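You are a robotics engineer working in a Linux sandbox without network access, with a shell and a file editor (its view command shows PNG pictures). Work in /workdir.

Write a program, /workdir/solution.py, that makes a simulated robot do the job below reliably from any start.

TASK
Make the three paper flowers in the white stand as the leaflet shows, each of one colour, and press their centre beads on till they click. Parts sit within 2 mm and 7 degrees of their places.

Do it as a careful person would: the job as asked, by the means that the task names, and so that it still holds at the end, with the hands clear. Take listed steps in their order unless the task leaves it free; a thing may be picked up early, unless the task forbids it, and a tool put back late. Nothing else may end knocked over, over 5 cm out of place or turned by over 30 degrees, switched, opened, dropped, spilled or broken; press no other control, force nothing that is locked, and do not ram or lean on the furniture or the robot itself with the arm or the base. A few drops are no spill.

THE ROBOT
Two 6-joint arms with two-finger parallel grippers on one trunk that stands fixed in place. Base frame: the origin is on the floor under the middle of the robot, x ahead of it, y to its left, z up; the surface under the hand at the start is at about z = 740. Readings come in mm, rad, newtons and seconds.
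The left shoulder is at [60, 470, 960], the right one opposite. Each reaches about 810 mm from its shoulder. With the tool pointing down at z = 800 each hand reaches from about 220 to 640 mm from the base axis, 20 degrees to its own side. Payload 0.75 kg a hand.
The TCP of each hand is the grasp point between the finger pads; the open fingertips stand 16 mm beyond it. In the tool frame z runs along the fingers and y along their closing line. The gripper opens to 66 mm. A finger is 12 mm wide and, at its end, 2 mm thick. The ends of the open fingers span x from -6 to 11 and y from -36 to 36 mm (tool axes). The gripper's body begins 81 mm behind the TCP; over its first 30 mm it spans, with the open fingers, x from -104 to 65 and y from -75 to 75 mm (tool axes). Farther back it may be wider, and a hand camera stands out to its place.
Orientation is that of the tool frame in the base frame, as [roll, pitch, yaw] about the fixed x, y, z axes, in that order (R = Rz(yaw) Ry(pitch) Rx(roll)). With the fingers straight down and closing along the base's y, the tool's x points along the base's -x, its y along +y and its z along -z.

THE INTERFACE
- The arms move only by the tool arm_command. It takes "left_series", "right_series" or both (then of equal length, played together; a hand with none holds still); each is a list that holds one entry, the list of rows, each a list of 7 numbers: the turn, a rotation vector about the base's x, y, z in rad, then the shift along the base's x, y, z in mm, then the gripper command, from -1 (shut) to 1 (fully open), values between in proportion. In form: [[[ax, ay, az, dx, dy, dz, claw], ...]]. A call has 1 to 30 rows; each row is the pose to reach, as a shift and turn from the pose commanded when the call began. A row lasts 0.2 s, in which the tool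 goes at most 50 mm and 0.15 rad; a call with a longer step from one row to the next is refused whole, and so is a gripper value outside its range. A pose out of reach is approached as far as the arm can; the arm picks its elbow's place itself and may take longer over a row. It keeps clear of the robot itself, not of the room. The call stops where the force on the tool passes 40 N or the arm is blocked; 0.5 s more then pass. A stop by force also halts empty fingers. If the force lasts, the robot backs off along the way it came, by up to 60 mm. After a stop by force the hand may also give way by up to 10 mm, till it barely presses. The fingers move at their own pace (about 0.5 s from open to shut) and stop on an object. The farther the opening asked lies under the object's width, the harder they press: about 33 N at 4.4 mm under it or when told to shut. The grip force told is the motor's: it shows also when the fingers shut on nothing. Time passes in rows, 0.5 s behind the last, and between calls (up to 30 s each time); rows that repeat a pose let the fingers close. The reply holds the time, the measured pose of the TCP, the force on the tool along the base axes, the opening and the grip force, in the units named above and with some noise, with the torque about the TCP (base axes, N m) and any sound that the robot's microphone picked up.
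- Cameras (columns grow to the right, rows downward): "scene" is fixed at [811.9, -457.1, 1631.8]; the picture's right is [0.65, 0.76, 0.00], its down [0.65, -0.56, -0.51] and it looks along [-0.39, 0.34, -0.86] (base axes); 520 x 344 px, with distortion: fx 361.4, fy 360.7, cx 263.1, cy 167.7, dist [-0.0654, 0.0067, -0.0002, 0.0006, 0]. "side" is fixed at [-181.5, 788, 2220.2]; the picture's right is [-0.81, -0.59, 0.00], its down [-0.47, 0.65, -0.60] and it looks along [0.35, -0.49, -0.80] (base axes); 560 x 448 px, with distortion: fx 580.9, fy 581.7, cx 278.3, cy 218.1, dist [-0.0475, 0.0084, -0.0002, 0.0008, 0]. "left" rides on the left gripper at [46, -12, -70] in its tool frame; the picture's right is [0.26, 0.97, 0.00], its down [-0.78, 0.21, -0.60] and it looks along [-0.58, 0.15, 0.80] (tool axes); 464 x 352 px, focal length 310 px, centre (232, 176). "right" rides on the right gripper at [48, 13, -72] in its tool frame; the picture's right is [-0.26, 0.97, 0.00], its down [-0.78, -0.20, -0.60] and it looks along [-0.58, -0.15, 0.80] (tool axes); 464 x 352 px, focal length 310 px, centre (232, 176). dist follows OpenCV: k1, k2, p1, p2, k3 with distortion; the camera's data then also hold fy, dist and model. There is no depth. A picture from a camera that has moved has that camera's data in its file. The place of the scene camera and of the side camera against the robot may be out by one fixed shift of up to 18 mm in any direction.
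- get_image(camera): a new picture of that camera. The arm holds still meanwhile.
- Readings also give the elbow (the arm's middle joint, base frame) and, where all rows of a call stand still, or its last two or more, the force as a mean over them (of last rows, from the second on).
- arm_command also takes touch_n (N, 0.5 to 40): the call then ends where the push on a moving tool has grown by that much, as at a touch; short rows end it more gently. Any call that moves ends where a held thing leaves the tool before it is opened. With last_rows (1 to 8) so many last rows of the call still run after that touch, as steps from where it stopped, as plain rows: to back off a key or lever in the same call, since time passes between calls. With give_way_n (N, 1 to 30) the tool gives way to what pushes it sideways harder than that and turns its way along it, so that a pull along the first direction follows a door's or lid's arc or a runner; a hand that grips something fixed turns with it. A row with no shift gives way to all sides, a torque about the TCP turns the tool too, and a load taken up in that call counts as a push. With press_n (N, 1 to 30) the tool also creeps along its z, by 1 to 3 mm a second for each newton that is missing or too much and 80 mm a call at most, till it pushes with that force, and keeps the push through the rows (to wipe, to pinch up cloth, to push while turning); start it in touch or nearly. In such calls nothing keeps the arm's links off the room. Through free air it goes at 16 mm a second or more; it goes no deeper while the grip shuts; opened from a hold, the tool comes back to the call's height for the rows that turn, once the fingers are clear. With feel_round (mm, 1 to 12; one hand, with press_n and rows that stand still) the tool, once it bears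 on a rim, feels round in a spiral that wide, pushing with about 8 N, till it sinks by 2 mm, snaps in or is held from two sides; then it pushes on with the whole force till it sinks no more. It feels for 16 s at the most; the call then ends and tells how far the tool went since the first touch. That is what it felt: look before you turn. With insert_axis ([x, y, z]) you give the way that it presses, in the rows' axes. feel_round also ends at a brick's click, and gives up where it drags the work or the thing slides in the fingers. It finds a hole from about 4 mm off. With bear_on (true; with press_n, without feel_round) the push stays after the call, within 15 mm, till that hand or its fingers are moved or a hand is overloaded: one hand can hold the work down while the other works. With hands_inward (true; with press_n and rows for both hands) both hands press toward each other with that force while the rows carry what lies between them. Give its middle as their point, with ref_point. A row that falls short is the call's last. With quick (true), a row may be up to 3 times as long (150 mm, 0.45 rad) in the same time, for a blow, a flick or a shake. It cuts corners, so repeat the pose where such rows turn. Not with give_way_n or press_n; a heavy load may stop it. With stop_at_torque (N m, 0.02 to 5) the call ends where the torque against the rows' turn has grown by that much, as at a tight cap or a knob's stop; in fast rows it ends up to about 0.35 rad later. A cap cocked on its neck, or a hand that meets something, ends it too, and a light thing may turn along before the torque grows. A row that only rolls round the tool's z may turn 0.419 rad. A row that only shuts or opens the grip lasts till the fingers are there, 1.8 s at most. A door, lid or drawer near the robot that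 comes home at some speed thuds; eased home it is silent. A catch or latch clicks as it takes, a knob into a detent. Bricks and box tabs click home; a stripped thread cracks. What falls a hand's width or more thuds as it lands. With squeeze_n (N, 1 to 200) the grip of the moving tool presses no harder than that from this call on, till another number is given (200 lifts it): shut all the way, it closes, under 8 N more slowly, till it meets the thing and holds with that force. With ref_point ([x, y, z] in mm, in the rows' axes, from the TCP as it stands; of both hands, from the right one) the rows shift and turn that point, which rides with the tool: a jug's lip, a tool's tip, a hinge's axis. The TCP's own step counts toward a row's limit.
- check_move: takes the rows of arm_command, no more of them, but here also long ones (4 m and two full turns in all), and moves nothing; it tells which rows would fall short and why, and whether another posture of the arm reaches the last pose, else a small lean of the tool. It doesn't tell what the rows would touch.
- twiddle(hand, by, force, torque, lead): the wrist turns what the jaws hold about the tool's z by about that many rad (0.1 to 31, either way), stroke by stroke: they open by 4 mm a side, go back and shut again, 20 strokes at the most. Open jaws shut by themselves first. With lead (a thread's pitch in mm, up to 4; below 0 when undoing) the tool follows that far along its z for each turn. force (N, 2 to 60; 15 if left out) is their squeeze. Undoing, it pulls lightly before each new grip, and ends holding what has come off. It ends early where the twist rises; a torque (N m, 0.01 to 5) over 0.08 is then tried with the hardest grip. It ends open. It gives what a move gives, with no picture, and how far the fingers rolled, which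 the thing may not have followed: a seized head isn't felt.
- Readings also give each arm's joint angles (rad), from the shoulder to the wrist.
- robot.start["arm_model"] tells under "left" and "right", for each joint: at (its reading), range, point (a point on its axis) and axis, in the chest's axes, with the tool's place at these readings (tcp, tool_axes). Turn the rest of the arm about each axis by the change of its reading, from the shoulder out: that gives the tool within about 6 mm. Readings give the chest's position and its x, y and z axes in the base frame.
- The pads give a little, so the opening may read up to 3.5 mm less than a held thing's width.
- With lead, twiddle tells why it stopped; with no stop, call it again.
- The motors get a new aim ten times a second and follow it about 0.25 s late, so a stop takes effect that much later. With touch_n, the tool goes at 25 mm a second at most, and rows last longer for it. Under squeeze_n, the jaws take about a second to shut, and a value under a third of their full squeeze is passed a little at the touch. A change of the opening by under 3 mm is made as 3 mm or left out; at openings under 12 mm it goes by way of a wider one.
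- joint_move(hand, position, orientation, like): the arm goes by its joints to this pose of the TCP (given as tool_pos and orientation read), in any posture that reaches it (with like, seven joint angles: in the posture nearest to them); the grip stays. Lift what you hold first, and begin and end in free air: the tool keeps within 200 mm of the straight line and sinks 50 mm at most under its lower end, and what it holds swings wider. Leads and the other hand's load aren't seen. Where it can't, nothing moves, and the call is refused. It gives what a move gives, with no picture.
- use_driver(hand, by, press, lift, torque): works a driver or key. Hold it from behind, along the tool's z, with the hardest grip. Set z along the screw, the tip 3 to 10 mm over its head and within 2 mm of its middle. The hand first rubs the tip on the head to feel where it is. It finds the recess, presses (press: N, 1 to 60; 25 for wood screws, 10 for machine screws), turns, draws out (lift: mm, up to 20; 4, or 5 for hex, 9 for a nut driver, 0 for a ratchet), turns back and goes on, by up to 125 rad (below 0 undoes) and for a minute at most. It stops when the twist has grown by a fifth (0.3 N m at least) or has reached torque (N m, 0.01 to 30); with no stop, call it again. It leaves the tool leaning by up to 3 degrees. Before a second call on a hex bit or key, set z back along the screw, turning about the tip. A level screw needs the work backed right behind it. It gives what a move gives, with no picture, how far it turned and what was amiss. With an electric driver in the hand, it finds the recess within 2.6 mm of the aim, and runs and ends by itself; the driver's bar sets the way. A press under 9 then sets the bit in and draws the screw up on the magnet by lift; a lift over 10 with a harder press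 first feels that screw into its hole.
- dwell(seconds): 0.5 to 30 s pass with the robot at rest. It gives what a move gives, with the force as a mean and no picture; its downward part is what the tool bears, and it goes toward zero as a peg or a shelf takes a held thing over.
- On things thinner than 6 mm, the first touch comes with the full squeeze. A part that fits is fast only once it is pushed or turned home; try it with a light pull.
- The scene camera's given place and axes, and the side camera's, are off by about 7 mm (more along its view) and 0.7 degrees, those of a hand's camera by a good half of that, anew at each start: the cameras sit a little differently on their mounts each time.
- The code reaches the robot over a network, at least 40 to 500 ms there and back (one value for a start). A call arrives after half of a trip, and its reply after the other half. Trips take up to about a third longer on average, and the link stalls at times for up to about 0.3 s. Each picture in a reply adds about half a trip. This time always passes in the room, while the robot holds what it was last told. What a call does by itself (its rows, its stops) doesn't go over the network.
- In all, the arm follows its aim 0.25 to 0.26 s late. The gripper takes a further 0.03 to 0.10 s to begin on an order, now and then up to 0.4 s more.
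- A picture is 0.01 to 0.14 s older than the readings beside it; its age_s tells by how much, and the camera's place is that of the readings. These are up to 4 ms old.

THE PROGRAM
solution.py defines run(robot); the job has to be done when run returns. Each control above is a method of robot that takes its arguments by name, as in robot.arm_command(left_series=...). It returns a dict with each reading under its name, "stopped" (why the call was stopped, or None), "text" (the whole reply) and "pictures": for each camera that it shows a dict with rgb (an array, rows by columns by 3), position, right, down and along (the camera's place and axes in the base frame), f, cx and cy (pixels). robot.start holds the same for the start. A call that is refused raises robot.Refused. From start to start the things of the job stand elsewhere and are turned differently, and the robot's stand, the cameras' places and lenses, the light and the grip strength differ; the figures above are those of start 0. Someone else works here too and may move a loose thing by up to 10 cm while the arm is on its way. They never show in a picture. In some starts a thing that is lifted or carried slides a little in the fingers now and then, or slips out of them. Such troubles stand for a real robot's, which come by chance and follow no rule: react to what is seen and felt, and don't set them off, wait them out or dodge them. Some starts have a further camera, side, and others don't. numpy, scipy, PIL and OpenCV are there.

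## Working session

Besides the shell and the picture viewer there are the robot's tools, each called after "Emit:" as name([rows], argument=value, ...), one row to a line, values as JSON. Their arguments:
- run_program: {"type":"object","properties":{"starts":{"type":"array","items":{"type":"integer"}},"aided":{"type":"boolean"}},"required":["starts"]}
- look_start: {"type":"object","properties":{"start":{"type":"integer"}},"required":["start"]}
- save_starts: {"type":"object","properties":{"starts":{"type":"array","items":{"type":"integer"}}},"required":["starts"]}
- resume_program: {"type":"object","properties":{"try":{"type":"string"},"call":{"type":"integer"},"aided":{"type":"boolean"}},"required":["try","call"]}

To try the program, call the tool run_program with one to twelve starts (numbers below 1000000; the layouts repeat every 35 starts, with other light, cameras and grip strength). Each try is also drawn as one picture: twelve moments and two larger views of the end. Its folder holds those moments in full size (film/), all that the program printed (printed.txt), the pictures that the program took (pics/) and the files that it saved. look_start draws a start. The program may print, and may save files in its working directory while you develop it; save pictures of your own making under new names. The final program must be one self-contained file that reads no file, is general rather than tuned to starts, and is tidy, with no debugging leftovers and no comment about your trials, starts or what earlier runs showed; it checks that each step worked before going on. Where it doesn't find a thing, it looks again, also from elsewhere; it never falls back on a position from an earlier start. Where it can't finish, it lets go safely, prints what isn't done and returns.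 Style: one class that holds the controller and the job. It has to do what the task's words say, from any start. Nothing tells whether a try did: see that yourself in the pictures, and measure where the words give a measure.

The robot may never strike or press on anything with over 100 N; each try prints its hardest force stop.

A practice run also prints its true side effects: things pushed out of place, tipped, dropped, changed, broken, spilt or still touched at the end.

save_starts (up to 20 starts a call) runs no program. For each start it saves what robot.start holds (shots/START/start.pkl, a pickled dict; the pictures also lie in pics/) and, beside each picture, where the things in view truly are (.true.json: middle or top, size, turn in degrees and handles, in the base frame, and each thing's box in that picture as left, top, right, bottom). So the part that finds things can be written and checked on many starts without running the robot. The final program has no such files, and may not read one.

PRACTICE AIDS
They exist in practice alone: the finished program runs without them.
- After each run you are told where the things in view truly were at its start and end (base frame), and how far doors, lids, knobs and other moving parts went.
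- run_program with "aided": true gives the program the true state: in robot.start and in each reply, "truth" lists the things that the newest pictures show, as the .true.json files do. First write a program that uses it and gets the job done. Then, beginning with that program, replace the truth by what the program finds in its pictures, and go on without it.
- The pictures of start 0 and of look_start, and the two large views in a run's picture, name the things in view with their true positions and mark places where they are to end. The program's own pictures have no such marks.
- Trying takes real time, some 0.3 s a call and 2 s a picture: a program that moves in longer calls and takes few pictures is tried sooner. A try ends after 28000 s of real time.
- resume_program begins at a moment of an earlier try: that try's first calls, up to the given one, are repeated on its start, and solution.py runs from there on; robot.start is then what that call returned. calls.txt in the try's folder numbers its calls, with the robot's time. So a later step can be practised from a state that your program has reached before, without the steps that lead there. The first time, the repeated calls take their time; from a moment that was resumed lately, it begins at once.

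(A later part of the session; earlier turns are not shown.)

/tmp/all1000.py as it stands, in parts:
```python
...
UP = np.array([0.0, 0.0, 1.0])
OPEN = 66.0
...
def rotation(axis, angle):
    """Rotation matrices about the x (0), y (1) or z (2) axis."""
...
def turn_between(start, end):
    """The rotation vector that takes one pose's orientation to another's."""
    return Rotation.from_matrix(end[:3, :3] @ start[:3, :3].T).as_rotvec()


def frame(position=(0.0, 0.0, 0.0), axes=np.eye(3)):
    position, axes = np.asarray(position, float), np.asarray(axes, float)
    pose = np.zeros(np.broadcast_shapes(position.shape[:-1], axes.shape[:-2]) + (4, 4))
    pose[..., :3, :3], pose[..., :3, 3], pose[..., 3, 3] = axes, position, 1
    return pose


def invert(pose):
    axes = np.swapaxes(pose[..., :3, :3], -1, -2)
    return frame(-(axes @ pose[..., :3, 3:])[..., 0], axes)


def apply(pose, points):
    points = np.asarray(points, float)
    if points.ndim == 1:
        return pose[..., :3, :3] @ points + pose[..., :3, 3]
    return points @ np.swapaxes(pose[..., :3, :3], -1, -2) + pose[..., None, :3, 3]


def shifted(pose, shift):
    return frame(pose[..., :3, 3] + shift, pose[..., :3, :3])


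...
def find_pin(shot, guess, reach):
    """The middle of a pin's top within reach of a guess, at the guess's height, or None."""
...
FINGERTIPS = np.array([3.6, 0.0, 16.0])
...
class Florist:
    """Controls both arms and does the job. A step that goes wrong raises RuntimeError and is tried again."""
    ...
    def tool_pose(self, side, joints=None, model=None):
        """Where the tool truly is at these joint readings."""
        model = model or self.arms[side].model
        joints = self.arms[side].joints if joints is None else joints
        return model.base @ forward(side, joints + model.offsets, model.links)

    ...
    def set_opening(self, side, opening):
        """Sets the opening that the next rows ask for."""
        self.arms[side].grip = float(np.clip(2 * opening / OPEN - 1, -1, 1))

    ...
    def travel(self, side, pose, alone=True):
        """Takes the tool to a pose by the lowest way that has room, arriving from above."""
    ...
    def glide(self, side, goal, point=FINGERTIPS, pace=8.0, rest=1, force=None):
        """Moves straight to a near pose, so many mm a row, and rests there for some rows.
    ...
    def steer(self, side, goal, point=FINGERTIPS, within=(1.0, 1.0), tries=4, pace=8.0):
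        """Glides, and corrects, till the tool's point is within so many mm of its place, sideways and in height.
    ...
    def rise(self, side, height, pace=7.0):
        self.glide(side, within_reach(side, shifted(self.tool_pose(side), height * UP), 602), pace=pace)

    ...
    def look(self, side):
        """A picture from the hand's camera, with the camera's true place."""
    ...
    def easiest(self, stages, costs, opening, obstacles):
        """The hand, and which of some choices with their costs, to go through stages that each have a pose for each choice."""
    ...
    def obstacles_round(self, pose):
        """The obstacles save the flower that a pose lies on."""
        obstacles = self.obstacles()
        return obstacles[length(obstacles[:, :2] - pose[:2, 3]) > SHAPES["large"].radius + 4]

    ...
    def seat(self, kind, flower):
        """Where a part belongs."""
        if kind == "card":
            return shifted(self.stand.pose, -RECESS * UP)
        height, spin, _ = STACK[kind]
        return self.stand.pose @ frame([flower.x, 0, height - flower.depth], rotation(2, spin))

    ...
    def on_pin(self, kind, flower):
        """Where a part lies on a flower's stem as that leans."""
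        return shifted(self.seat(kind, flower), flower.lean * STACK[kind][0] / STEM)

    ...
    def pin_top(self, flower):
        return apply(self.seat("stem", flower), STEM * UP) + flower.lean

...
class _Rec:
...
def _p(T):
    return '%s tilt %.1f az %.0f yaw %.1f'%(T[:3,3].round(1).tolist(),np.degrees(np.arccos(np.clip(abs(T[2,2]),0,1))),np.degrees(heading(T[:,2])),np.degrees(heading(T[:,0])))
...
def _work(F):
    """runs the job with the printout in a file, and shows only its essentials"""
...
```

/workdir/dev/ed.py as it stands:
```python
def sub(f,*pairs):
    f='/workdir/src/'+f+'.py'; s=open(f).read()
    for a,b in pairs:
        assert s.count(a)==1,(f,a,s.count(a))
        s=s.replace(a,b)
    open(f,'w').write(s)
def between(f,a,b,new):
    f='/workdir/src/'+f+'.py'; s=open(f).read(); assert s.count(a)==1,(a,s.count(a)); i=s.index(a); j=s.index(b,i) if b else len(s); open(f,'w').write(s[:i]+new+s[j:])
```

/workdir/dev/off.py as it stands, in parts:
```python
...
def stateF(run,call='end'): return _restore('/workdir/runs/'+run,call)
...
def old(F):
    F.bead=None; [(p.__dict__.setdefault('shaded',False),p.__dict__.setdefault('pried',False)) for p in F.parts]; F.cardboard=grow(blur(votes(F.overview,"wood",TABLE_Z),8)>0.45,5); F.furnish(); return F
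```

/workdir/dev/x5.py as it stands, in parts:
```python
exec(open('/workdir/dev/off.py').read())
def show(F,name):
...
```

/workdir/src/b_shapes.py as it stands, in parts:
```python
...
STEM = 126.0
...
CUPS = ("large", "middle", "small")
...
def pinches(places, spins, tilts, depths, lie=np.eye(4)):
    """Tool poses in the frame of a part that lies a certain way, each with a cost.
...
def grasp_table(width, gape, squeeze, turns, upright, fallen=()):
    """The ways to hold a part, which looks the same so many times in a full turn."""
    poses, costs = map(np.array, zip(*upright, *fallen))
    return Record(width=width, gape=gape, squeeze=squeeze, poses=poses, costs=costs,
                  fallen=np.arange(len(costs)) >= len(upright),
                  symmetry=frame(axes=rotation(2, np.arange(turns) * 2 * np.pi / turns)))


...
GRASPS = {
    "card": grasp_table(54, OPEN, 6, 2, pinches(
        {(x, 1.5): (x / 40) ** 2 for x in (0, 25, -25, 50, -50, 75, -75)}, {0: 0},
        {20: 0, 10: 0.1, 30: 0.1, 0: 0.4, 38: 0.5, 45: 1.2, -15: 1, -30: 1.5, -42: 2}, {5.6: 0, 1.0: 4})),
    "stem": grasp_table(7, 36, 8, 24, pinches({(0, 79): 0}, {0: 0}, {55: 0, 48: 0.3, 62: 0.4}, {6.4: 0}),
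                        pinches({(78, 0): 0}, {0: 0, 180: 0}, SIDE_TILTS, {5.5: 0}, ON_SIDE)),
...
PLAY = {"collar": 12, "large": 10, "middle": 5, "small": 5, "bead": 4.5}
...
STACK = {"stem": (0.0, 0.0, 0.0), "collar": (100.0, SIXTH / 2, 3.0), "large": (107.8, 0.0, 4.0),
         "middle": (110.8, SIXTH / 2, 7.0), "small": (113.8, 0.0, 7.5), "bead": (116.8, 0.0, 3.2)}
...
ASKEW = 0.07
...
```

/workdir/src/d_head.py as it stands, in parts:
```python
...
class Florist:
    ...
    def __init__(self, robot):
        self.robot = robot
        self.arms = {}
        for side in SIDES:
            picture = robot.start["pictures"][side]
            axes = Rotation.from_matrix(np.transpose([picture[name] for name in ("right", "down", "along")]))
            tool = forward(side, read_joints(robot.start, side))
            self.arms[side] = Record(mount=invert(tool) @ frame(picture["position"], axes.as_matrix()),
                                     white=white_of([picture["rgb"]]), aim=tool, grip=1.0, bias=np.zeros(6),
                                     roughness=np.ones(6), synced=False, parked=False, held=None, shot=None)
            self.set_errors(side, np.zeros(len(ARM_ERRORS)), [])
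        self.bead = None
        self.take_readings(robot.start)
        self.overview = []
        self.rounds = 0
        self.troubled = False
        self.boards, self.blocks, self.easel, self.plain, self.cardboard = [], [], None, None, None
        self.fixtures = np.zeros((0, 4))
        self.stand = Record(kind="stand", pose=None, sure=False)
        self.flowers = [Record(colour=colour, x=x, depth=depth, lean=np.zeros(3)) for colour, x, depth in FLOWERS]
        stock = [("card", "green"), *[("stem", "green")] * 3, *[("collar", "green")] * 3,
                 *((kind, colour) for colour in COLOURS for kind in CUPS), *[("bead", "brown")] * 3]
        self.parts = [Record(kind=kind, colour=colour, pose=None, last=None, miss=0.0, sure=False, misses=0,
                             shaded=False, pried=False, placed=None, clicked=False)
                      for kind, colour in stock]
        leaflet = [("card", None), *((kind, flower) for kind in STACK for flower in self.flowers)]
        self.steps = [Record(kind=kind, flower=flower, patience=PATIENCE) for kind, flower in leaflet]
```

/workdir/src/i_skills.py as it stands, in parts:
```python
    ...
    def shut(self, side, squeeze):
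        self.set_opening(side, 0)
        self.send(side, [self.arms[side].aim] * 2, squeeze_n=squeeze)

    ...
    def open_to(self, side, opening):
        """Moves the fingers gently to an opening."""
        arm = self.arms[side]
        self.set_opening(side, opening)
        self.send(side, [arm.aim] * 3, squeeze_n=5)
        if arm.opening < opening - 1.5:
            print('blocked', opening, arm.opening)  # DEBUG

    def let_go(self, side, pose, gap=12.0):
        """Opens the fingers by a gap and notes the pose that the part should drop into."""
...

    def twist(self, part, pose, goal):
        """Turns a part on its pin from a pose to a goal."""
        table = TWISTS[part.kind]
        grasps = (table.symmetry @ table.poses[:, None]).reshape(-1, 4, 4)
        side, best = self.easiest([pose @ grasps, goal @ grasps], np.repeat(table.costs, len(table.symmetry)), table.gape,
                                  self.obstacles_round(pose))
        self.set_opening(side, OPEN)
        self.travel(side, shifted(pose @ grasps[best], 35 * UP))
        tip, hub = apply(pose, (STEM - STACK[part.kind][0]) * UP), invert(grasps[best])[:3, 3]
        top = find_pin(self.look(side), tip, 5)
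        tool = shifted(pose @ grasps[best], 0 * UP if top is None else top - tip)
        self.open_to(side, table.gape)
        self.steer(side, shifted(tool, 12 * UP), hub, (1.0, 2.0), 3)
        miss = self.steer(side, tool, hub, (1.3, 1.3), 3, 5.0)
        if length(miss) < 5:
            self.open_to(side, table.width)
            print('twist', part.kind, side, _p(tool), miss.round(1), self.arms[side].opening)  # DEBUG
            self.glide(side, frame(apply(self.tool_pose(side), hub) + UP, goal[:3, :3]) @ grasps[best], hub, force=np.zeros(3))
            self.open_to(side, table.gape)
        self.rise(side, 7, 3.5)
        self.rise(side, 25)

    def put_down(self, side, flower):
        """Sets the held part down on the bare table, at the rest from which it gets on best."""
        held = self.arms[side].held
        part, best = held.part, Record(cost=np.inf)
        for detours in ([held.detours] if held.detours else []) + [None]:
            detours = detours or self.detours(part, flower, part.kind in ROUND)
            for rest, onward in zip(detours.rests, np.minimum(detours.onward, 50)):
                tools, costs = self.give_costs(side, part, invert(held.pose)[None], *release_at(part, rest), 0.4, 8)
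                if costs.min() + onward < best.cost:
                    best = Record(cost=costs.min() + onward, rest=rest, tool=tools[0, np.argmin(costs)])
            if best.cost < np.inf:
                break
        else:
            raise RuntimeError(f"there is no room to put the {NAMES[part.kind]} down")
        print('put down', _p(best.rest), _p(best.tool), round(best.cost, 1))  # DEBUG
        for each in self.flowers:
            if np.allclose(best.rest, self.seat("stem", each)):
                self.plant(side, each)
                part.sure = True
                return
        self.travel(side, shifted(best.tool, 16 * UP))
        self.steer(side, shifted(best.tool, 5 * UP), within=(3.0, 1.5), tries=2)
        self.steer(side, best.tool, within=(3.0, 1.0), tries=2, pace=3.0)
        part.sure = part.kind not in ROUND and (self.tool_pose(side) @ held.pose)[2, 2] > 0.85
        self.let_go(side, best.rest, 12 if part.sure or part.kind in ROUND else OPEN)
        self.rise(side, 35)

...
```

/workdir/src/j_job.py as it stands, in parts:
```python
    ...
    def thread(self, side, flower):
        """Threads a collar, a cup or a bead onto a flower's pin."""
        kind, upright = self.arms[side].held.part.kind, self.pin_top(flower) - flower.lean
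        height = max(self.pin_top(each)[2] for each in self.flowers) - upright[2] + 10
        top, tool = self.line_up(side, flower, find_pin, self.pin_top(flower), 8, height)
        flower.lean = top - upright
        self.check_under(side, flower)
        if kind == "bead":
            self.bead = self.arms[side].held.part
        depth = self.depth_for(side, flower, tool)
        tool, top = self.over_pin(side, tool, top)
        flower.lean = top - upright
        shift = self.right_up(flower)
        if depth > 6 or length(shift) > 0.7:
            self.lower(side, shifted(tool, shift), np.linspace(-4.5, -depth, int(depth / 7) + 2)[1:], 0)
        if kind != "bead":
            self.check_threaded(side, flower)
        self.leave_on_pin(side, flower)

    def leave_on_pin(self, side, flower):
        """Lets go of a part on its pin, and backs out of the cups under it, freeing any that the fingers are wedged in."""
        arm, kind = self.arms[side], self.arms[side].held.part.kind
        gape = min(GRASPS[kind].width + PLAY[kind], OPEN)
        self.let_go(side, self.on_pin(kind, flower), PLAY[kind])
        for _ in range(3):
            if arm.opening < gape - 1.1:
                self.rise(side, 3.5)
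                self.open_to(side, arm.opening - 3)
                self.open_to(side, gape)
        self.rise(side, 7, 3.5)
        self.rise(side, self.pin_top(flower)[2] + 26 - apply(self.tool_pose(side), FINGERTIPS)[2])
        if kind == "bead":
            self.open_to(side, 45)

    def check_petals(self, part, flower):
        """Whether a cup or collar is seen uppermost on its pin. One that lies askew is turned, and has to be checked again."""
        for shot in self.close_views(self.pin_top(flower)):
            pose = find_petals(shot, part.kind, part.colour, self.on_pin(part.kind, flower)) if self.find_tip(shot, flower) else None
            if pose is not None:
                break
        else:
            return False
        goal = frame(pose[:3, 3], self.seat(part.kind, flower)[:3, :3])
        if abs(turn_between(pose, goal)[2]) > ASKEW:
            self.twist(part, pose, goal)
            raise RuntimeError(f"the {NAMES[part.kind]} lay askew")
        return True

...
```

```bash
cd /workdir; sed -n 255,264p src_old10/b_shapes.py; for f in $(grep -l "take hold middle\|take hold small\|take hold large\|take hold collar" runs/0*/trace.txt); do echo $f; grep -E -B7 -A12 "take hold (middle|small|large|collar)" $f | cut -c1-140 | grep -v "^  lowered\|^   pic"; done; grep -n "def find_spin" -A42 src/c2_find.py
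```

```text
       for kind in CUPS},
}
# By how much the fingers open round a part that is on its pin, where the cup under it leaves them little room.
PLAY = {"collar": 12, "large": 10, "middle": 5, "small": 5, "bead": 4.5}
# Grasps for turning a part there.
TWISTS = {kind: grasp_table(GRASPS[kind].width, GRASPS[kind].width + PLAY[kind], GRASPS[kind].squeeze, 6,
                            pinches({(0, height): 0}, {30: 0}, {30: 0, 20: 0.2, 38: 0.2, 5: 0.6, 46: 0.6}, {depth: 0}))
          for kind, height, depth in (("collar", 7.3, 6), ("large", 12, 6), ("middle", 12, 3.5), ("small", 11, 3.5))}

# The parts of a flower in the leaflet's order: height over the stem's foot, turn from the stand's row,
runs/030_start39/trace.txt
travel right 930 3.6 308
pin score 0.96
lean purple [ 5.2 -0.4  0. ]
petals middle purple spin 4.7 plain 0.58 False
pin score 0.1
take hold middle left [ 0.2 -0.   1.1]
Trouble: the middle cup lay askew.
== call 817 t 1614 middle purple
pin score 0.04
lean purple None
pin score 0.04
lean purple None
travel left 930 2.0 250
pin score 0.8
lean purple [ 5.2 -0.3  0. ]
petals middle purple spin 9.2 plain 0.55 False
pin score 0.13
take hold middle left [-0.1  0.4 -0.6]
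Trouble: the middle cup lay askew.
== call 838 t 1652 middle purple
pin score 0.17
lean purple None
pin score 0.09
lean purple None
travel left 930 2.8 250
pin score 0.89
lean purple [4.4 0.2 0. ]
runs/031_start46/trace.txt
pin score 1.0
lean pink [-2.1 -3.5  0. ]
petals small pink spin 22.8 plain 0.47 True
travel right 980 3.6 555
pin score 1.0
take hold small right [ 0.2 -1.   1. ] 30.6
  [892] right hand out of reach, approached as far as the arm can: row 4 (row 4: joint 6 at its end (1 is at the shoulder); short by 4.0 mm 
Trouble: the right arm stopped (out of reach).
== call 896 t 1691 small pink
pin score 0.99
lean pink [ 0.1 -4.   0. ]
petals small pink spin 11.7 plain 0.50 True
travel right 980 2.0 341
pin score 1.0
take hold small right [ 0.8  0.2 -1.1] 29.2
== call 911 t 1710 small pink
pin score 0.96
lean pink [-0.6 -0.9  0. ]
petals small pink spin 23.5 plain 0.51 True
travel right 930 2.0 249
pin score 0.99
take hold small right [-0.   0.2 -0. ] 30.6
  [920] right hand out of reach, approached as far as the arm can: row 5 (row 5: joint 6 at its end (1 is at the shoulder); short by 4.0 mm 
Trouble: the right arm stopped (out of reach).
== call 924 t 1732 small pink
travel right 980 5.2 505
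pin score 0.99
lean pink [-0.2 -3.2  0. ]
petals small pink spin 7.9 plain 0.43 True
travel right 980 3.0 584
pin score 0.99
take hold small right [ 0.1  0.2 -0.9] 29.9
== call 942 t 1769 small pink
pin score 0.99
lean pink [ 0.7 -1.3  0. ]
petals small pink spin 6.3 plain 0.47 True
pin score 0.99
take hold small right [0.6 1.  0.5] 30.6
== call 954 t 1786 small pink
pin score 0.99
lean pink [ 0.5 -1.2  0. ]
petals small pink spin -3.8 plain 0.55 True
== call 955 t 1786 bead pink
travel right 980 15.4 535
travel right 1030 18.3 777
loose brown [ 538. -254.] 745.0 None 9.0 None
runs/031_start48/trace.txt
travel left 830 2.0 412
pin score 1.0
lean pink [ 0.2 -1.7  0. ]
petals middle pink spin -5.8 plain 0.87 True
pin score 1.0
take hold middle left [-1.8  0.7 -2.3] 41.8
== call 541 t 1204 middle pink
pin score 1.0
lean pink [ 0.3 -1.5  0. ]
petals middle pink spin -0.2 plain 0.83 True
== call 542 t 1204 small pink
plan small left cost 2.2 take 0.1 grasp 0 direct
travel left 880 0.9 462
check small [452.0, 400.0, 740.0] tilt 0.0 az 0 yaw 0.0 -> [452.1, 400.5, 740.0] tilt 0.0 az 0 yaw 0.3 0.005
shut small left 30.4 miss [ 0.4 -0.1  0.3] [457.9, 403.8, 758.7] tilt 30.0 az -150 yaw -149.7
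runs/033_start94/trace.txt
pin score 1.0
lean pink [-0.1 -0.3  0. ]
petals small pink spin 20.0 plain 0.78 True
travel left 980 2.0 601
pin score 1.0
take hold small left [ 2.  -0.7  4.7] 30.5
  [621] stopped in row 3 (left hand): the held thing left the tool; the commanded pose is now the measured one
Trouble: the left arm stopped (stopped in row 3 (left hand): the held thing left the tool; the commanded pose is now the measured one).
== call 625 t 1187 small pink
pin score 1.0
lean pink [-0.2 -0.7  0. ]
petals small pink spin 24.0 plain 0.83 True
Trouble: neither hand gets to the spot.
== call 627 t 1189 small pink
implausible lead left [ -1.  16. -10.   6.   9.  -8.] [[-4.  7.  7. -2. -1. -2.]
 [ 4. 41. 26.  1.  2.  9.]]
383:def find_spin(shot, kind, guess):
384-    """The pose of an upright cup or collar, near a guess, by the six slits round its hub; and how plain they are."""
385-    shape, angles = SHAPES[kind], np.radians(np.arange(360))
386-    radii = np.linspace(7.8, 6.5 + 0.42 * (shape.radius - 6.5), 5)[:, None]
387-    disc = np.dstack([radii * np.cos(angles), radii * np.sin(angles), np.interp(radii, *shape.profile) + 0 * angles])
388-    width = np.round(np.degrees(1.7 / radii[:, 0])).astype(int)
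389-    best = 0.0, guess
390-    for shift in box_corners(*[np.linspace(-1.8, 1.8, 7)] * 2, [0]):
391-        points = apply(shifted(guess, shift), disc)
392-        logs, odd = logs_at(shot, points), 0.0
393-        for row, apart, clear in zip(logs, width, in_clear(shot, points)):
394-            before, after = (row - np.roll(row, sign * apart, 0) for sign in (1, -1))
395-            odd = odd + np.tanh(np.sqrt(np.maximum((before * after).sum(1), 0)) / 0.5) * clear / len(radii)
396-        comb = np.sort(odd.reshape(6, 60), 0)[1:].mean(0)
397-        crest = np.maximum(comb - 0.6 * comb.max(), 0)
398-        if comb.max() - np.median(comb) > best[0]:
399-            spin = np.angle(-crest @ np.exp(6j * angles[:60])) / 6
400-            best = comb.max() - np.median(comb), shifted(guess, shift) @ frame(axes=rotation(2, spin))
401-    return best[::-1]
402-
403-
404-def has_colour(shot, kind, colour, pose):
405-    """Whether a part's petals at a pose show their own colour at least as much as the green of a collar."""
406-    shape = SHAPES[kind]
407-    points = apply(pose, ring(0.62 * shape.radius, np.interp(0.62 * shape.radius, *shape.profile), count=6))
408-    pixels = project(shot, points[in_clear(shot, points) > 0])
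409-    return sample(colour_mask(shot, colour), pixels).sum() >= sample(colour_mask(shot, "green"), pixels).sum()
410-
411-
412-def find_petals(shot, kind, colour, seat):
413-    """The pose of the uppermost part on a pin, near its seat; None unless it is of that kind.
414-
415-    One that is turned as the part under it would be has to show its rim too.
416-    """
417-    shape, (pose, plainness) = SHAPES[kind], find_spin(shot, kind, seat)
418-    ways = rotation(2, np.add.outer(np.arange(6) * SIXTH, [-0.12, 0, 0.12]).ravel())[..., 0]
419-    points = apply(pose, np.multiply.outer(shape.radius + np.arange(-2.4, 2.5, 0.4), ways) + shape.height * UP)
420-    logs, clear = logs_at(shot, points), in_clear(shot, points).all(0)
421-    rim = (clear.sum() > 3 and np.median(length(logs[3:] - logs[:-3]).max(0)[clear]) > 0.21
422-           and sample(colour_mask(shot, colour), project(shot, points[0, clear])).mean() > 0.5)
423-    print('petals', kind, colour, 'spin %.1f' % np.degrees(turn_between(seat, pose)[2]), 'plain %.2f' % plainness, rim)  # DEBUG
424-    return pose if plainness > 0.36 and has_colour(shot, kind, colour, pose) and (rim or abs(turn_between(seat, pose)[2]) < 0.2) else None
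425-
```

```bash
cd /workdir; cat > /tmp/e.py <<'EOF'
exec(open('/workdir/dev/ed.py').read())
between('b_shapes','# Grasps for turning a part there.','# The parts of a flower in the leaflet',
'''# Grasps for turning a part there.
TWISTS = {kind: grasp_table(GRASPS[kind].width, min(GRASPS[kind].width + PLAY[kind] + 1, OPEN), 5, 6, pinches(
    {(0, height): 0}, {30: 0, 0: 0.8} if kind in CUPS else {30: 0}, {30: 0, 20: 0.1, 38: 0.2, 8: 0.4, 46: 0.6, -10: 1}, {depth: 0}))
    for kind, height, depth in (("collar", 7.3, 6), ("large", 12, 6), ("middle", 12, 4), ("small", 11, 4))}

''')
between('i_skills','    def twist(self','    def put_down(self',
'''    def back_out(self, side, gape, flower):
        """Lifts fingers that were told an opening out of a flower, first freeing any cup that they are wedged in."""
        arm = self.arms[side]
        for _ in range(3):
            if arm.opening < gape - 1.1:
                self.rise(side, 3.5)
                self.open_to(side, arm.opening - 3)
                self.open_to(side, gape)
        self.rise(side, 7, 3.5)
        self.rise(side, self.pin_top(flower)[2] + 26 - apply(self.tool_pose(side), FINGERTIPS)[2])

    def twist(self, part, flower, pose, goal):
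        """Turns a part on a flower's pin from a pose to a goal."""
        table = TWISTS[part.kind]
        grasps = (table.symmetry @ table.poses[:, None]).reshape(-1, 4, 4)
        side, best = self.easiest([pose @ grasps, goal @ grasps], np.repeat(table.costs, len(table.symmetry)), table.gape,
                                  self.obstacles_round(pose))
        self.set_opening(side, OPEN)
        self.travel(side, shifted(pose @ grasps[best], 35 * UP))
        tip, hub = apply(pose, (STEM - STACK[part.kind][0]) * UP), invert(grasps[best])[:3, 3]
        top = find_pin(self.look(side), tip, 5)
        tool = shifted(pose @ grasps[best], 0 * UP if top is None else top - tip)
        self.open_to(side, table.gape)
        self.steer(side, shifted(tool, 10 * UP), hub, (1.0, 2.0), 3)
        try:
            for height in (0, -1.5, -3):
                self.open_to(side, table.gape)
                self.steer(side, shifted(tool, height * UP), hub, (0.9, 0.9), 3, 5.0)
                self.shut(side, table.squeeze)
                print('twist', part.kind, side, _p(tool), (apply(self.tool_pose(side), hub) - apply(tool, hub)).round(1), self.arms[side].opening)  # DEBUG
                if self.arms[side].opening > table.width - 4:
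                    self.glide(side, frame(apply(self.tool_pose(side), hub), goal[:3, :3]) @ grasps[best], hub, force=np.zeros(3))
                    break
        finally:
            self.open_to(side, table.gape)
            self.back_out(side, table.gape, flower)

''')
between('j_job','    def leave_on_pin(self','    def check_petals(self','')
sub('j_job',("""        self.leave_on_pin(side, flower)
""","""        self.let_go(side, self.on_pin(kind, flower), PLAY[kind])
        self.back_out(side, min(GRASPS[kind].width + PLAY[kind], OPEN), flower)
        if kind == "bead":
            self.open_to(side, 45)
"""),("self.twist(part, pose, goal)","self.twist(part, flower, pose, goal)"))
EOF
python3 /tmp/e.py; cat dev/ed.py; grep -n "def thread" -A28 src/j_job.py; cat dev/off.py | head -40; cat dev/fakes.sh
```

```text
def sub(f,*pairs):
    f='/workdir/src/'+f+'.py'; s=open(f).read()
    for a,b in pairs:
        assert s.count(a)==1,(f,a,s.count(a))
        s=s.replace(a,b)
    open(f,'w').write(s)
def between(f,a,b,new):
    f='/workdir/src/'+f+'.py'; s=open(f).read(); assert s.count(a)==1,(a,s.count(a)); i=s.index(a); j=s.index(b,i) if b else len(s); open(f,'w').write(s[:i]+new+s[j:])
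164:    def thread(self, side, flower):
165-        """Threads a collar, a cup or a bead onto a flower's pin."""
166-        kind, upright = self.arms[side].held.part.kind, self.pin_top(flower) - flower.lean
167-        height = max(self.pin_top(each)[2] for each in self.flowers) - upright[2] + 10
168-        top, tool = self.line_up(side, flower, find_pin, self.pin_top(flower), 8, height)
169-        flower.lean = top - upright
170-        self.check_under(side, flower)
171-        if kind == "bead":
172-            self.bead = self.arms[side].held.part
173-        depth = self.depth_for(side, flower, tool)
174-        tool, top = self.over_pin(side, tool, top)
175-        flower.lean = top - upright
176-        shift = self.right_up(flower)
177-        if depth > 6 or length(shift) > 0.7:
178-            self.lower(side, shifted(tool, shift), np.linspace(-4.5, -depth, int(depth / 7) + 2)[1:], 0)
179-        if kind != "bead":
180-            self.check_threaded(side, flower)
181-        self.let_go(side, self.on_pin(kind, flower), PLAY[kind])
182-        self.back_out(side, min(GRASPS[kind].width + PLAY[kind], OPEN), flower)
183-        if kind == "bead":
184-            self.open_to(side, 45)
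185-
186-    def check_petals(self, part, flower):
187-        """Whether a cup or collar is seen uppermost on its pin. One that lies askew is turned, and has to be checked again."""
188-        for shot in self.close_views(self.pin_top(flower)):
189-            pose = find_petals(shot, part.kind, part.colour, self.on_pin(part.kind, flower)) if self.find_tip(shot, flower) else None
190-            if pose is not None:
191-                break
192-        else:
import sys,glob,pickle,time,json,os
os.environ['OMP_NUM_THREADS']='1'; os.environ['OPENBLAS_NUM_THREADS']='1'
_f='/tmp/all%d.py'%os.getuid(); _s=''.join(open(f).read() for f in sorted(glob.glob('/workdir/src/[a-y]*.py'))+['/workdir/dev/rec.py']); open(_f,'w').write(_s); exec(compile(_s,_f,'exec'))
sys.path.insert(0,'/workdir/dev'); from mont import mont; from plot import plot; from lay import layout
np.set_printoptions(precision=2,suppress=True,linewidth=220); cv2.setNumThreads(1)
def bgr(shot,g=0.8): return (np.clip(shot.image*0.85,0,1)**g*255).astype(np.uint8)[...,::-1].copy()
def outline(im,shot,shape,pose,col=(0,0,255),s=1):
    a=render(shot,shape,pose,(0,0,464,352),0.5); a=cv2.resize(a,None,fx=s,fy=s,interpolation=cv2.INTER_LINEAR)
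    c,_=cv2.findContours((a>.5).astype(np.uint8),cv2.RETR_LIST,cv2.CHAIN_APPROX_NONE); cv2.drawContours(im,c,-1,col,1)
def loadF(st,path=None):
    F=Florist.__new__(Florist); F.__dict__=pickle.load(open(path or f'/tmp/F{st}.pkl','rb')); return F
def stateF(run,call='end'): return _restore('/workdir/runs/'+run,call)
class _Shots:
    def __init__(s,S): s.S=S
    def __len__(s): return len(s.S)
    def __getitem__(s,i):
        x=Record(**vars(s.S[i])); x.masks={}
        if x.image.ndim<3: x.image=(cv2.imdecode(x.image,1)/x.white).astype(np.float32); x.clear=np.unpackbits(x.clear).reshape(352,464)>0
        else: x.image=x.image.astype(np.float32)
        return x
def shots_of(run): return _Shots(list(_seq(f'/workdir/runs/{run}/shots.seq')) if os.path.exists(f'/workdir/runs/{run}/shots.seq') else pickle.load(open(f'/workdir/runs/{run}/shots.pkl','rb')))
def log_of(run): return pickle.load(open(f'/workdir/runs/{run}/log.pkl','rb'))
def rectify(s,T,xr,yr,k=8,gamma=0.8):
    xs=np.arange(*xr,1/k); ys=np.arange(*yr,1/k); P=np.dstack([*np.meshgrid(xs,ys),np.zeros((len(ys),len(xs)))])
    px=project(s,apply(T,P)).astype(np.float32); return cv2.remap(bgr(s,gamma),px[...,0],px[...,1],cv2.INTER_CUBIC)
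def newF(st):
    """the state after the survey of one of the recorded starts, in the present form"""
    G=loadF(st,f'/workdir/states/G{st}.pkl'); F=Florist(Record(start=pickle.load(open(f'/workdir/shots/{st}/start.pkl','rb'))))
    F.overview=G.overview
    for h,a in F.arms.items():
        for k in ('mount','white','aim','grip','synced','parked','errors','model','joints','opening'): setattr(a,k,getattr(G.arms[h],k))
        a.shot=[s for s in F.overview if s.side==h][-1]
    F.reply=G.reply; F.rounds=1; F.find_furniture(); F.stand.pose=G.stand.pose; F.stand.sure=True
    if F.stand.pose[1,0]<0: F.stand.pose=F.stand.pose@frame(axes=rotation(2,np.pi))
    F.spot_parts(F.parts,F.overview); F.robot=None
    return F

def modern(F):
    F.bead=None; [(p.__dict__.setdefault('shaded',False),p.__dict__.setdefault('pried',False)) for p in F.parts]; F.cardboard=grow(blur(votes(F.overview,"wood",TABLE_Z),8)>0.45,5); F.furnish()
    F.__dict__.pop('laid',None)
#!/bin/bash
cd /workdir
printf "%s\n" "$@" | xargs -P2 -I{} sh -c 'timeout 900 python3 dev/fake.py {} ${SEED:-1} ${RATE:-0} >/tmp/fk{}.txt 2>&1; echo "{}: $(grep -h -E "^(Trouble|Traceback|[A-Za-z]*Error|The three|calls)" runs/fake{}/trace.txt | sed "s/Trouble: //;s/ pics.*clock/ t/;s/\.[0-9]* real.*//" | uniq -c | sed "s/^ *1 //;s/^ *//" | tr "\n" " " | cut -c1-300) $(grep -c "FAKE touch" runs/fake{}/trace.txt) touches"'
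```

```bash
cd /workdir; cat > dev/skew.py <<'EOF'
def run(robot):
    F=Florist(_Rec(robot))
    k=int(abs(robot.start['left_tool_pos'][0]*10))
    kind,colour,deg=('middle','small')[k%2],('pink','purple','yellow')[(k//2)%3],(20,-12,-22,10)[(k//6)%4]
    rp=Florist.release_pose
    def release_pose(self,kd,flower):
        T=rp(self,kd,flower)
        return T@frame(axes=rotation(2,np.radians(deg))) if kd==kind and flower.colour==colour else T
    Florist.release_pose=release_pose
    print('skew',kind,colour,deg)
    _work(F)
EOF
time dev/fakes.sh 0 22 12 32; cat > /tmp/t.py <<'EOF'
exec(open('/workdir/dev/off.py').read())
F=stateF('033_start94',625)
try: old(F)
except Exception as e: print(e)
for fl in F.flowers:
  for kind in ('collar','large','middle','small'):
    out=[]
    for deg in (-28,-15,15,28):
        goal=F.seat(kind,fl); pose=goal@frame(axes=rotation(2,np.radians(deg))); table=TWISTS[kind]
        grasps = (table.symmetry @ table.poses[:, None]).reshape(-1, 4, 4)
        try:
            side,best=F.easiest([pose @ grasps, goal @ grasps], np.repeat(table.costs, len(table.symmetry)), table.gape, F.obstacles_round(pose)); out.append((side,best//6))
        except RuntimeError: out.append(None)
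    print(fl.colour,kind,out)
EOF
python3 /tmp/t.py
```

```text
22: The three flowers are made. calls 582 t 919  0 touches
0: The three flowers are made. calls 607 t 930  0 touches
12: The three flowers are made. calls 605 t 947  0 touches
32: The three flowers are made. calls 583 t 909  0 touches
pink collar [None, None, ('left', np.int64(4)), None]
pink large [None, ('left', np.int64(2)), ('left', np.int64(10)), ('left', np.int64(10))]
pink middle [('left', np.int64(10)), ('left', np.int64(8)), ('left', np.int64(6)), ('left', np.int64(4))]
pink small [('left', np.int64(4)), ('left', np.int64(2)), ('left', np.int64(2)), ('left', np.int64(10))]
purple collar [('right', np.int64(1)), ('right', np.int64(1)), ('left', np.int64(0)), ('left', np.int64(0))]
purple large [('left', np.int64(0)), ('left', np.int64(0)), ('left', np.int64(2)), ('right', np.int64(1))]
purple middle [('left', np.int64(0)), ('left', np.int64(6)), ('left', np.int64(0)), ('left', np.int64(0))]
purple small [('left', np.int64(0)), ('left', np.int64(0)), ('left', np.int64(2)), ('left', np.int64(0))]
yellow collar [('left', np.int64(0)), ('right', np.int64(0)), ('left', np.int64(0)), ('left', np.int64(0))]
yellow large [('left', np.int64(0)), ('left', np.int64(0)), ('left', np.int64(2)), ('left', np.int64(0))]
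yellow middle [('left', np.int64(0)), ('left', np.int64(6)), ('left', np.int64(2)), ('left', np.int64(2))]
yellow small [('left', np.int64(2)), ('left', np.int64(0)), ('left', np.int64(8)), ('left', np.int64(0))]
real	1m46.993s
user	3m19.446s
sys	0m2.272s
```

```bash
cd /workdir; grep -n "pried" src/*.py; cat > /tmp/e.py <<'EOF'
exec(open('/workdir/dev/ed.py').read())
sub('b_shapes',("{30: 0, 0: 0.8} if kind in CUPS else {30: 0},","{30: 0, 0: 0.8} if kind in CUPS else {30: 0, 20: 1, 40: 1},\n   "))
sub('j_job',("""        if abs(turn_between(pose, goal)[2]) > ASKEW:
""","""        if abs(turn_between(pose, goal)[2]) > ASKEW * (1 + 0.2 * min(part.twists, 3)):
            part.twists += 1
"""))
EOF
python3 /tmp/e.py; sed -i 's/pried=False/pried=False, twists=0/' src/d_head.py; cat src/d_head.py; grep -n "TWISTS = " -A4 src/b_shapes.py; sed -i "s/p.__dict__.setdefault('pried',False)/p.__dict__.setdefault('pried',False),p.__dict__.setdefault('twists',0)/" dev/off.py dev/fake.py; python3 /tmp/t.py | head -4; dev/fakes.sh 5 8;  dev/mk.sh dev/skew.py; python3 -c "import solution"
```

```text
src/d_head.py:49:                             shaded=False, pried=False, placed=None, clicked=False)
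src/i_skills.py:369:        tool, part.sure, part.pried = shifted(offsets[best], part.pose[:3, 3]), False, True
src/j_job.py:320:        elif not part.pried and self.jamming_peg(part) is not None:

# ---------------------------------------------------------------- the job

# How far joint offsets, link lengths, base place, base tilt, camera place and camera turn may be off.
ARM_ERRORS = np.array([.015, .015, .015, .06, .04, .06, 3, 3, 4, 4, 4, .006, .006, .5, .5, .5, .004, .004, .004])
FINGERTIPS = np.array([3.6, 0.0, 16.0])
# The corner of the shut fingertips that is lowest when the tool leans.
CORNER = np.array([-1.4, 0.0, TIP])
# Where each hand looks at the whole table from: x, y, z, the lean's azimuth off the radial one, its tilt (degrees).
OVERVIEW = {
    "left": ((480, 385, 1105, 15, 35), (405, 200, 1020, 20, 40), (490, 260, 980, 30, 50), (335, -80, 975, 35, 50),
             (290, 105, 1000, 110, 50), (330, 330, 960, 175, 15), (300, 425, 1075, 160, 15),
             (465, 385, 1030, -170, 20), (480, 315, 1020, -160, 20), (445, 155, 990, -140, 15)),
    "right": ((470, -415, 1065, -20, 30), (550, -410, 1035, -15, 45), (545, -235, 1010, -25, 50),
              (385, -85, 980, -20, 50), (310, 110, 1035, -50, 50), (440, -115, 1080, -75, 30),
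              (530, -300, 990, -110, 35), (370, -50, 985, -145, 5), (480, -240, 985, 200, 5), (300, -205, 1050, 150, 20)),
}
# The tool's tilts (degrees), with their costs, at which its camera looks down on a thing, or at it from the side.
DOWNWARD = {28: 0, 20: 0.05, 36: 0.05, 44: 0.25, 52: 0.5, 60: 0.9, 5: 0.5}
SIDEWAYS = {-23: 0, -13: 0.3, -31: 0.3, 76: 0, 67: 0.3}


class Florist:
    """Controls both arms and does the job. A step that goes wrong raises RuntimeError and is tried again."""

    def __init__(self, robot):
        self.robot = robot
        self.arms = {}
        for side in SIDES:
            picture = robot.start["pictures"][side]
            axes = Rotation.from_matrix(np.transpose([picture[name] for name in ("right", "down", "along")]))
            tool = forward(side, read_joints(robot.start, side))
            self.arms[side] = Record(mount=invert(tool) @ frame(picture["position"], axes.as_matrix()),
                                     white=white_of([picture["rgb"]]), aim=tool, grip=1.0, bias=np.zeros(6),
                                     roughness=np.ones(6), synced=False, parked=False, held=None, shot=None)
            self.set_errors(side, np.zeros(len(ARM_ERRORS)), [])
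        self.bead = None
        self.take_readings(robot.start)
        self.overview = []
        self.rounds = 0
        self.troubled = False
        self.boards, self.blocks, self.easel, self.plain, self.cardboard = [], [], None, None, None
        self.fixtures = np.zeros((0, 4))
        self.stand = Record(kind="stand", pose=None, sure=False)
        self.flowers = [Record(colour=colour, x=x, depth=depth, lean=np.zeros(3)) for colour, x, depth in FLOWERS]
        stock = [("card", "green"), *[("stem", "green")] * 3, *[("collar", "green")] * 3,
                 *((kind, colour) for colour in COLOURS for kind in CUPS), *[("bead", "brown")] * 3]
        self.parts = [Record(kind=kind, colour=colour, pose=None, last=None, miss=0.0, sure=False, misses=0,
                             shaded=False, pried=False, twists=0, placed=None, clicked=False)
                      for kind, colour in stock]
        leaflet = [("card", None), *((kind, flower) for kind in STACK for flower in self.flowers)]
        self.steps = [Record(kind=kind, flower=flower, patience=PATIENCE) for kind, flower in leaflet]
260:TWISTS = {kind: grasp_table(GRASPS[kind].width, min(GRASPS[kind].width + PLAY[kind] + 1, OPEN), 5, 6, pinches(
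261-    {(0, height): 0}, {30: 0, 0: 0.8} if kind in CUPS else {30: 0, 20: 1, 40: 1},
262-    {30: 0, 20: 0.1, 38: 0.2, 8: 0.4, 46: 0.6, -10: 1}, {depth: 0}))
263-    for kind, height, depth in (("collar", 7.3, 6), ("large", 12, 6), ("middle", 12, 4), ("small", 11, 4))}
264-
pink collar [None, None, ('left', np.int64(4)), None]
pink large [None, ('left', np.int64(2)), ('left', np.int64(10)), ('left', np.int64(10))]
pink middle [('left', np.int64(10)), ('left', np.int64(8)), ('left', np.int64(6)), ('left', np.int64(4))]
pink small [('left', np.int64(4)), ('left', np.int64(2)), ('left', np.int64(2)), ('left', np.int64(10))]
5: The three flowers are made. calls 615 t 986  0 touches
8: The three flowers are made. calls 660 t 1080  5 touches
```

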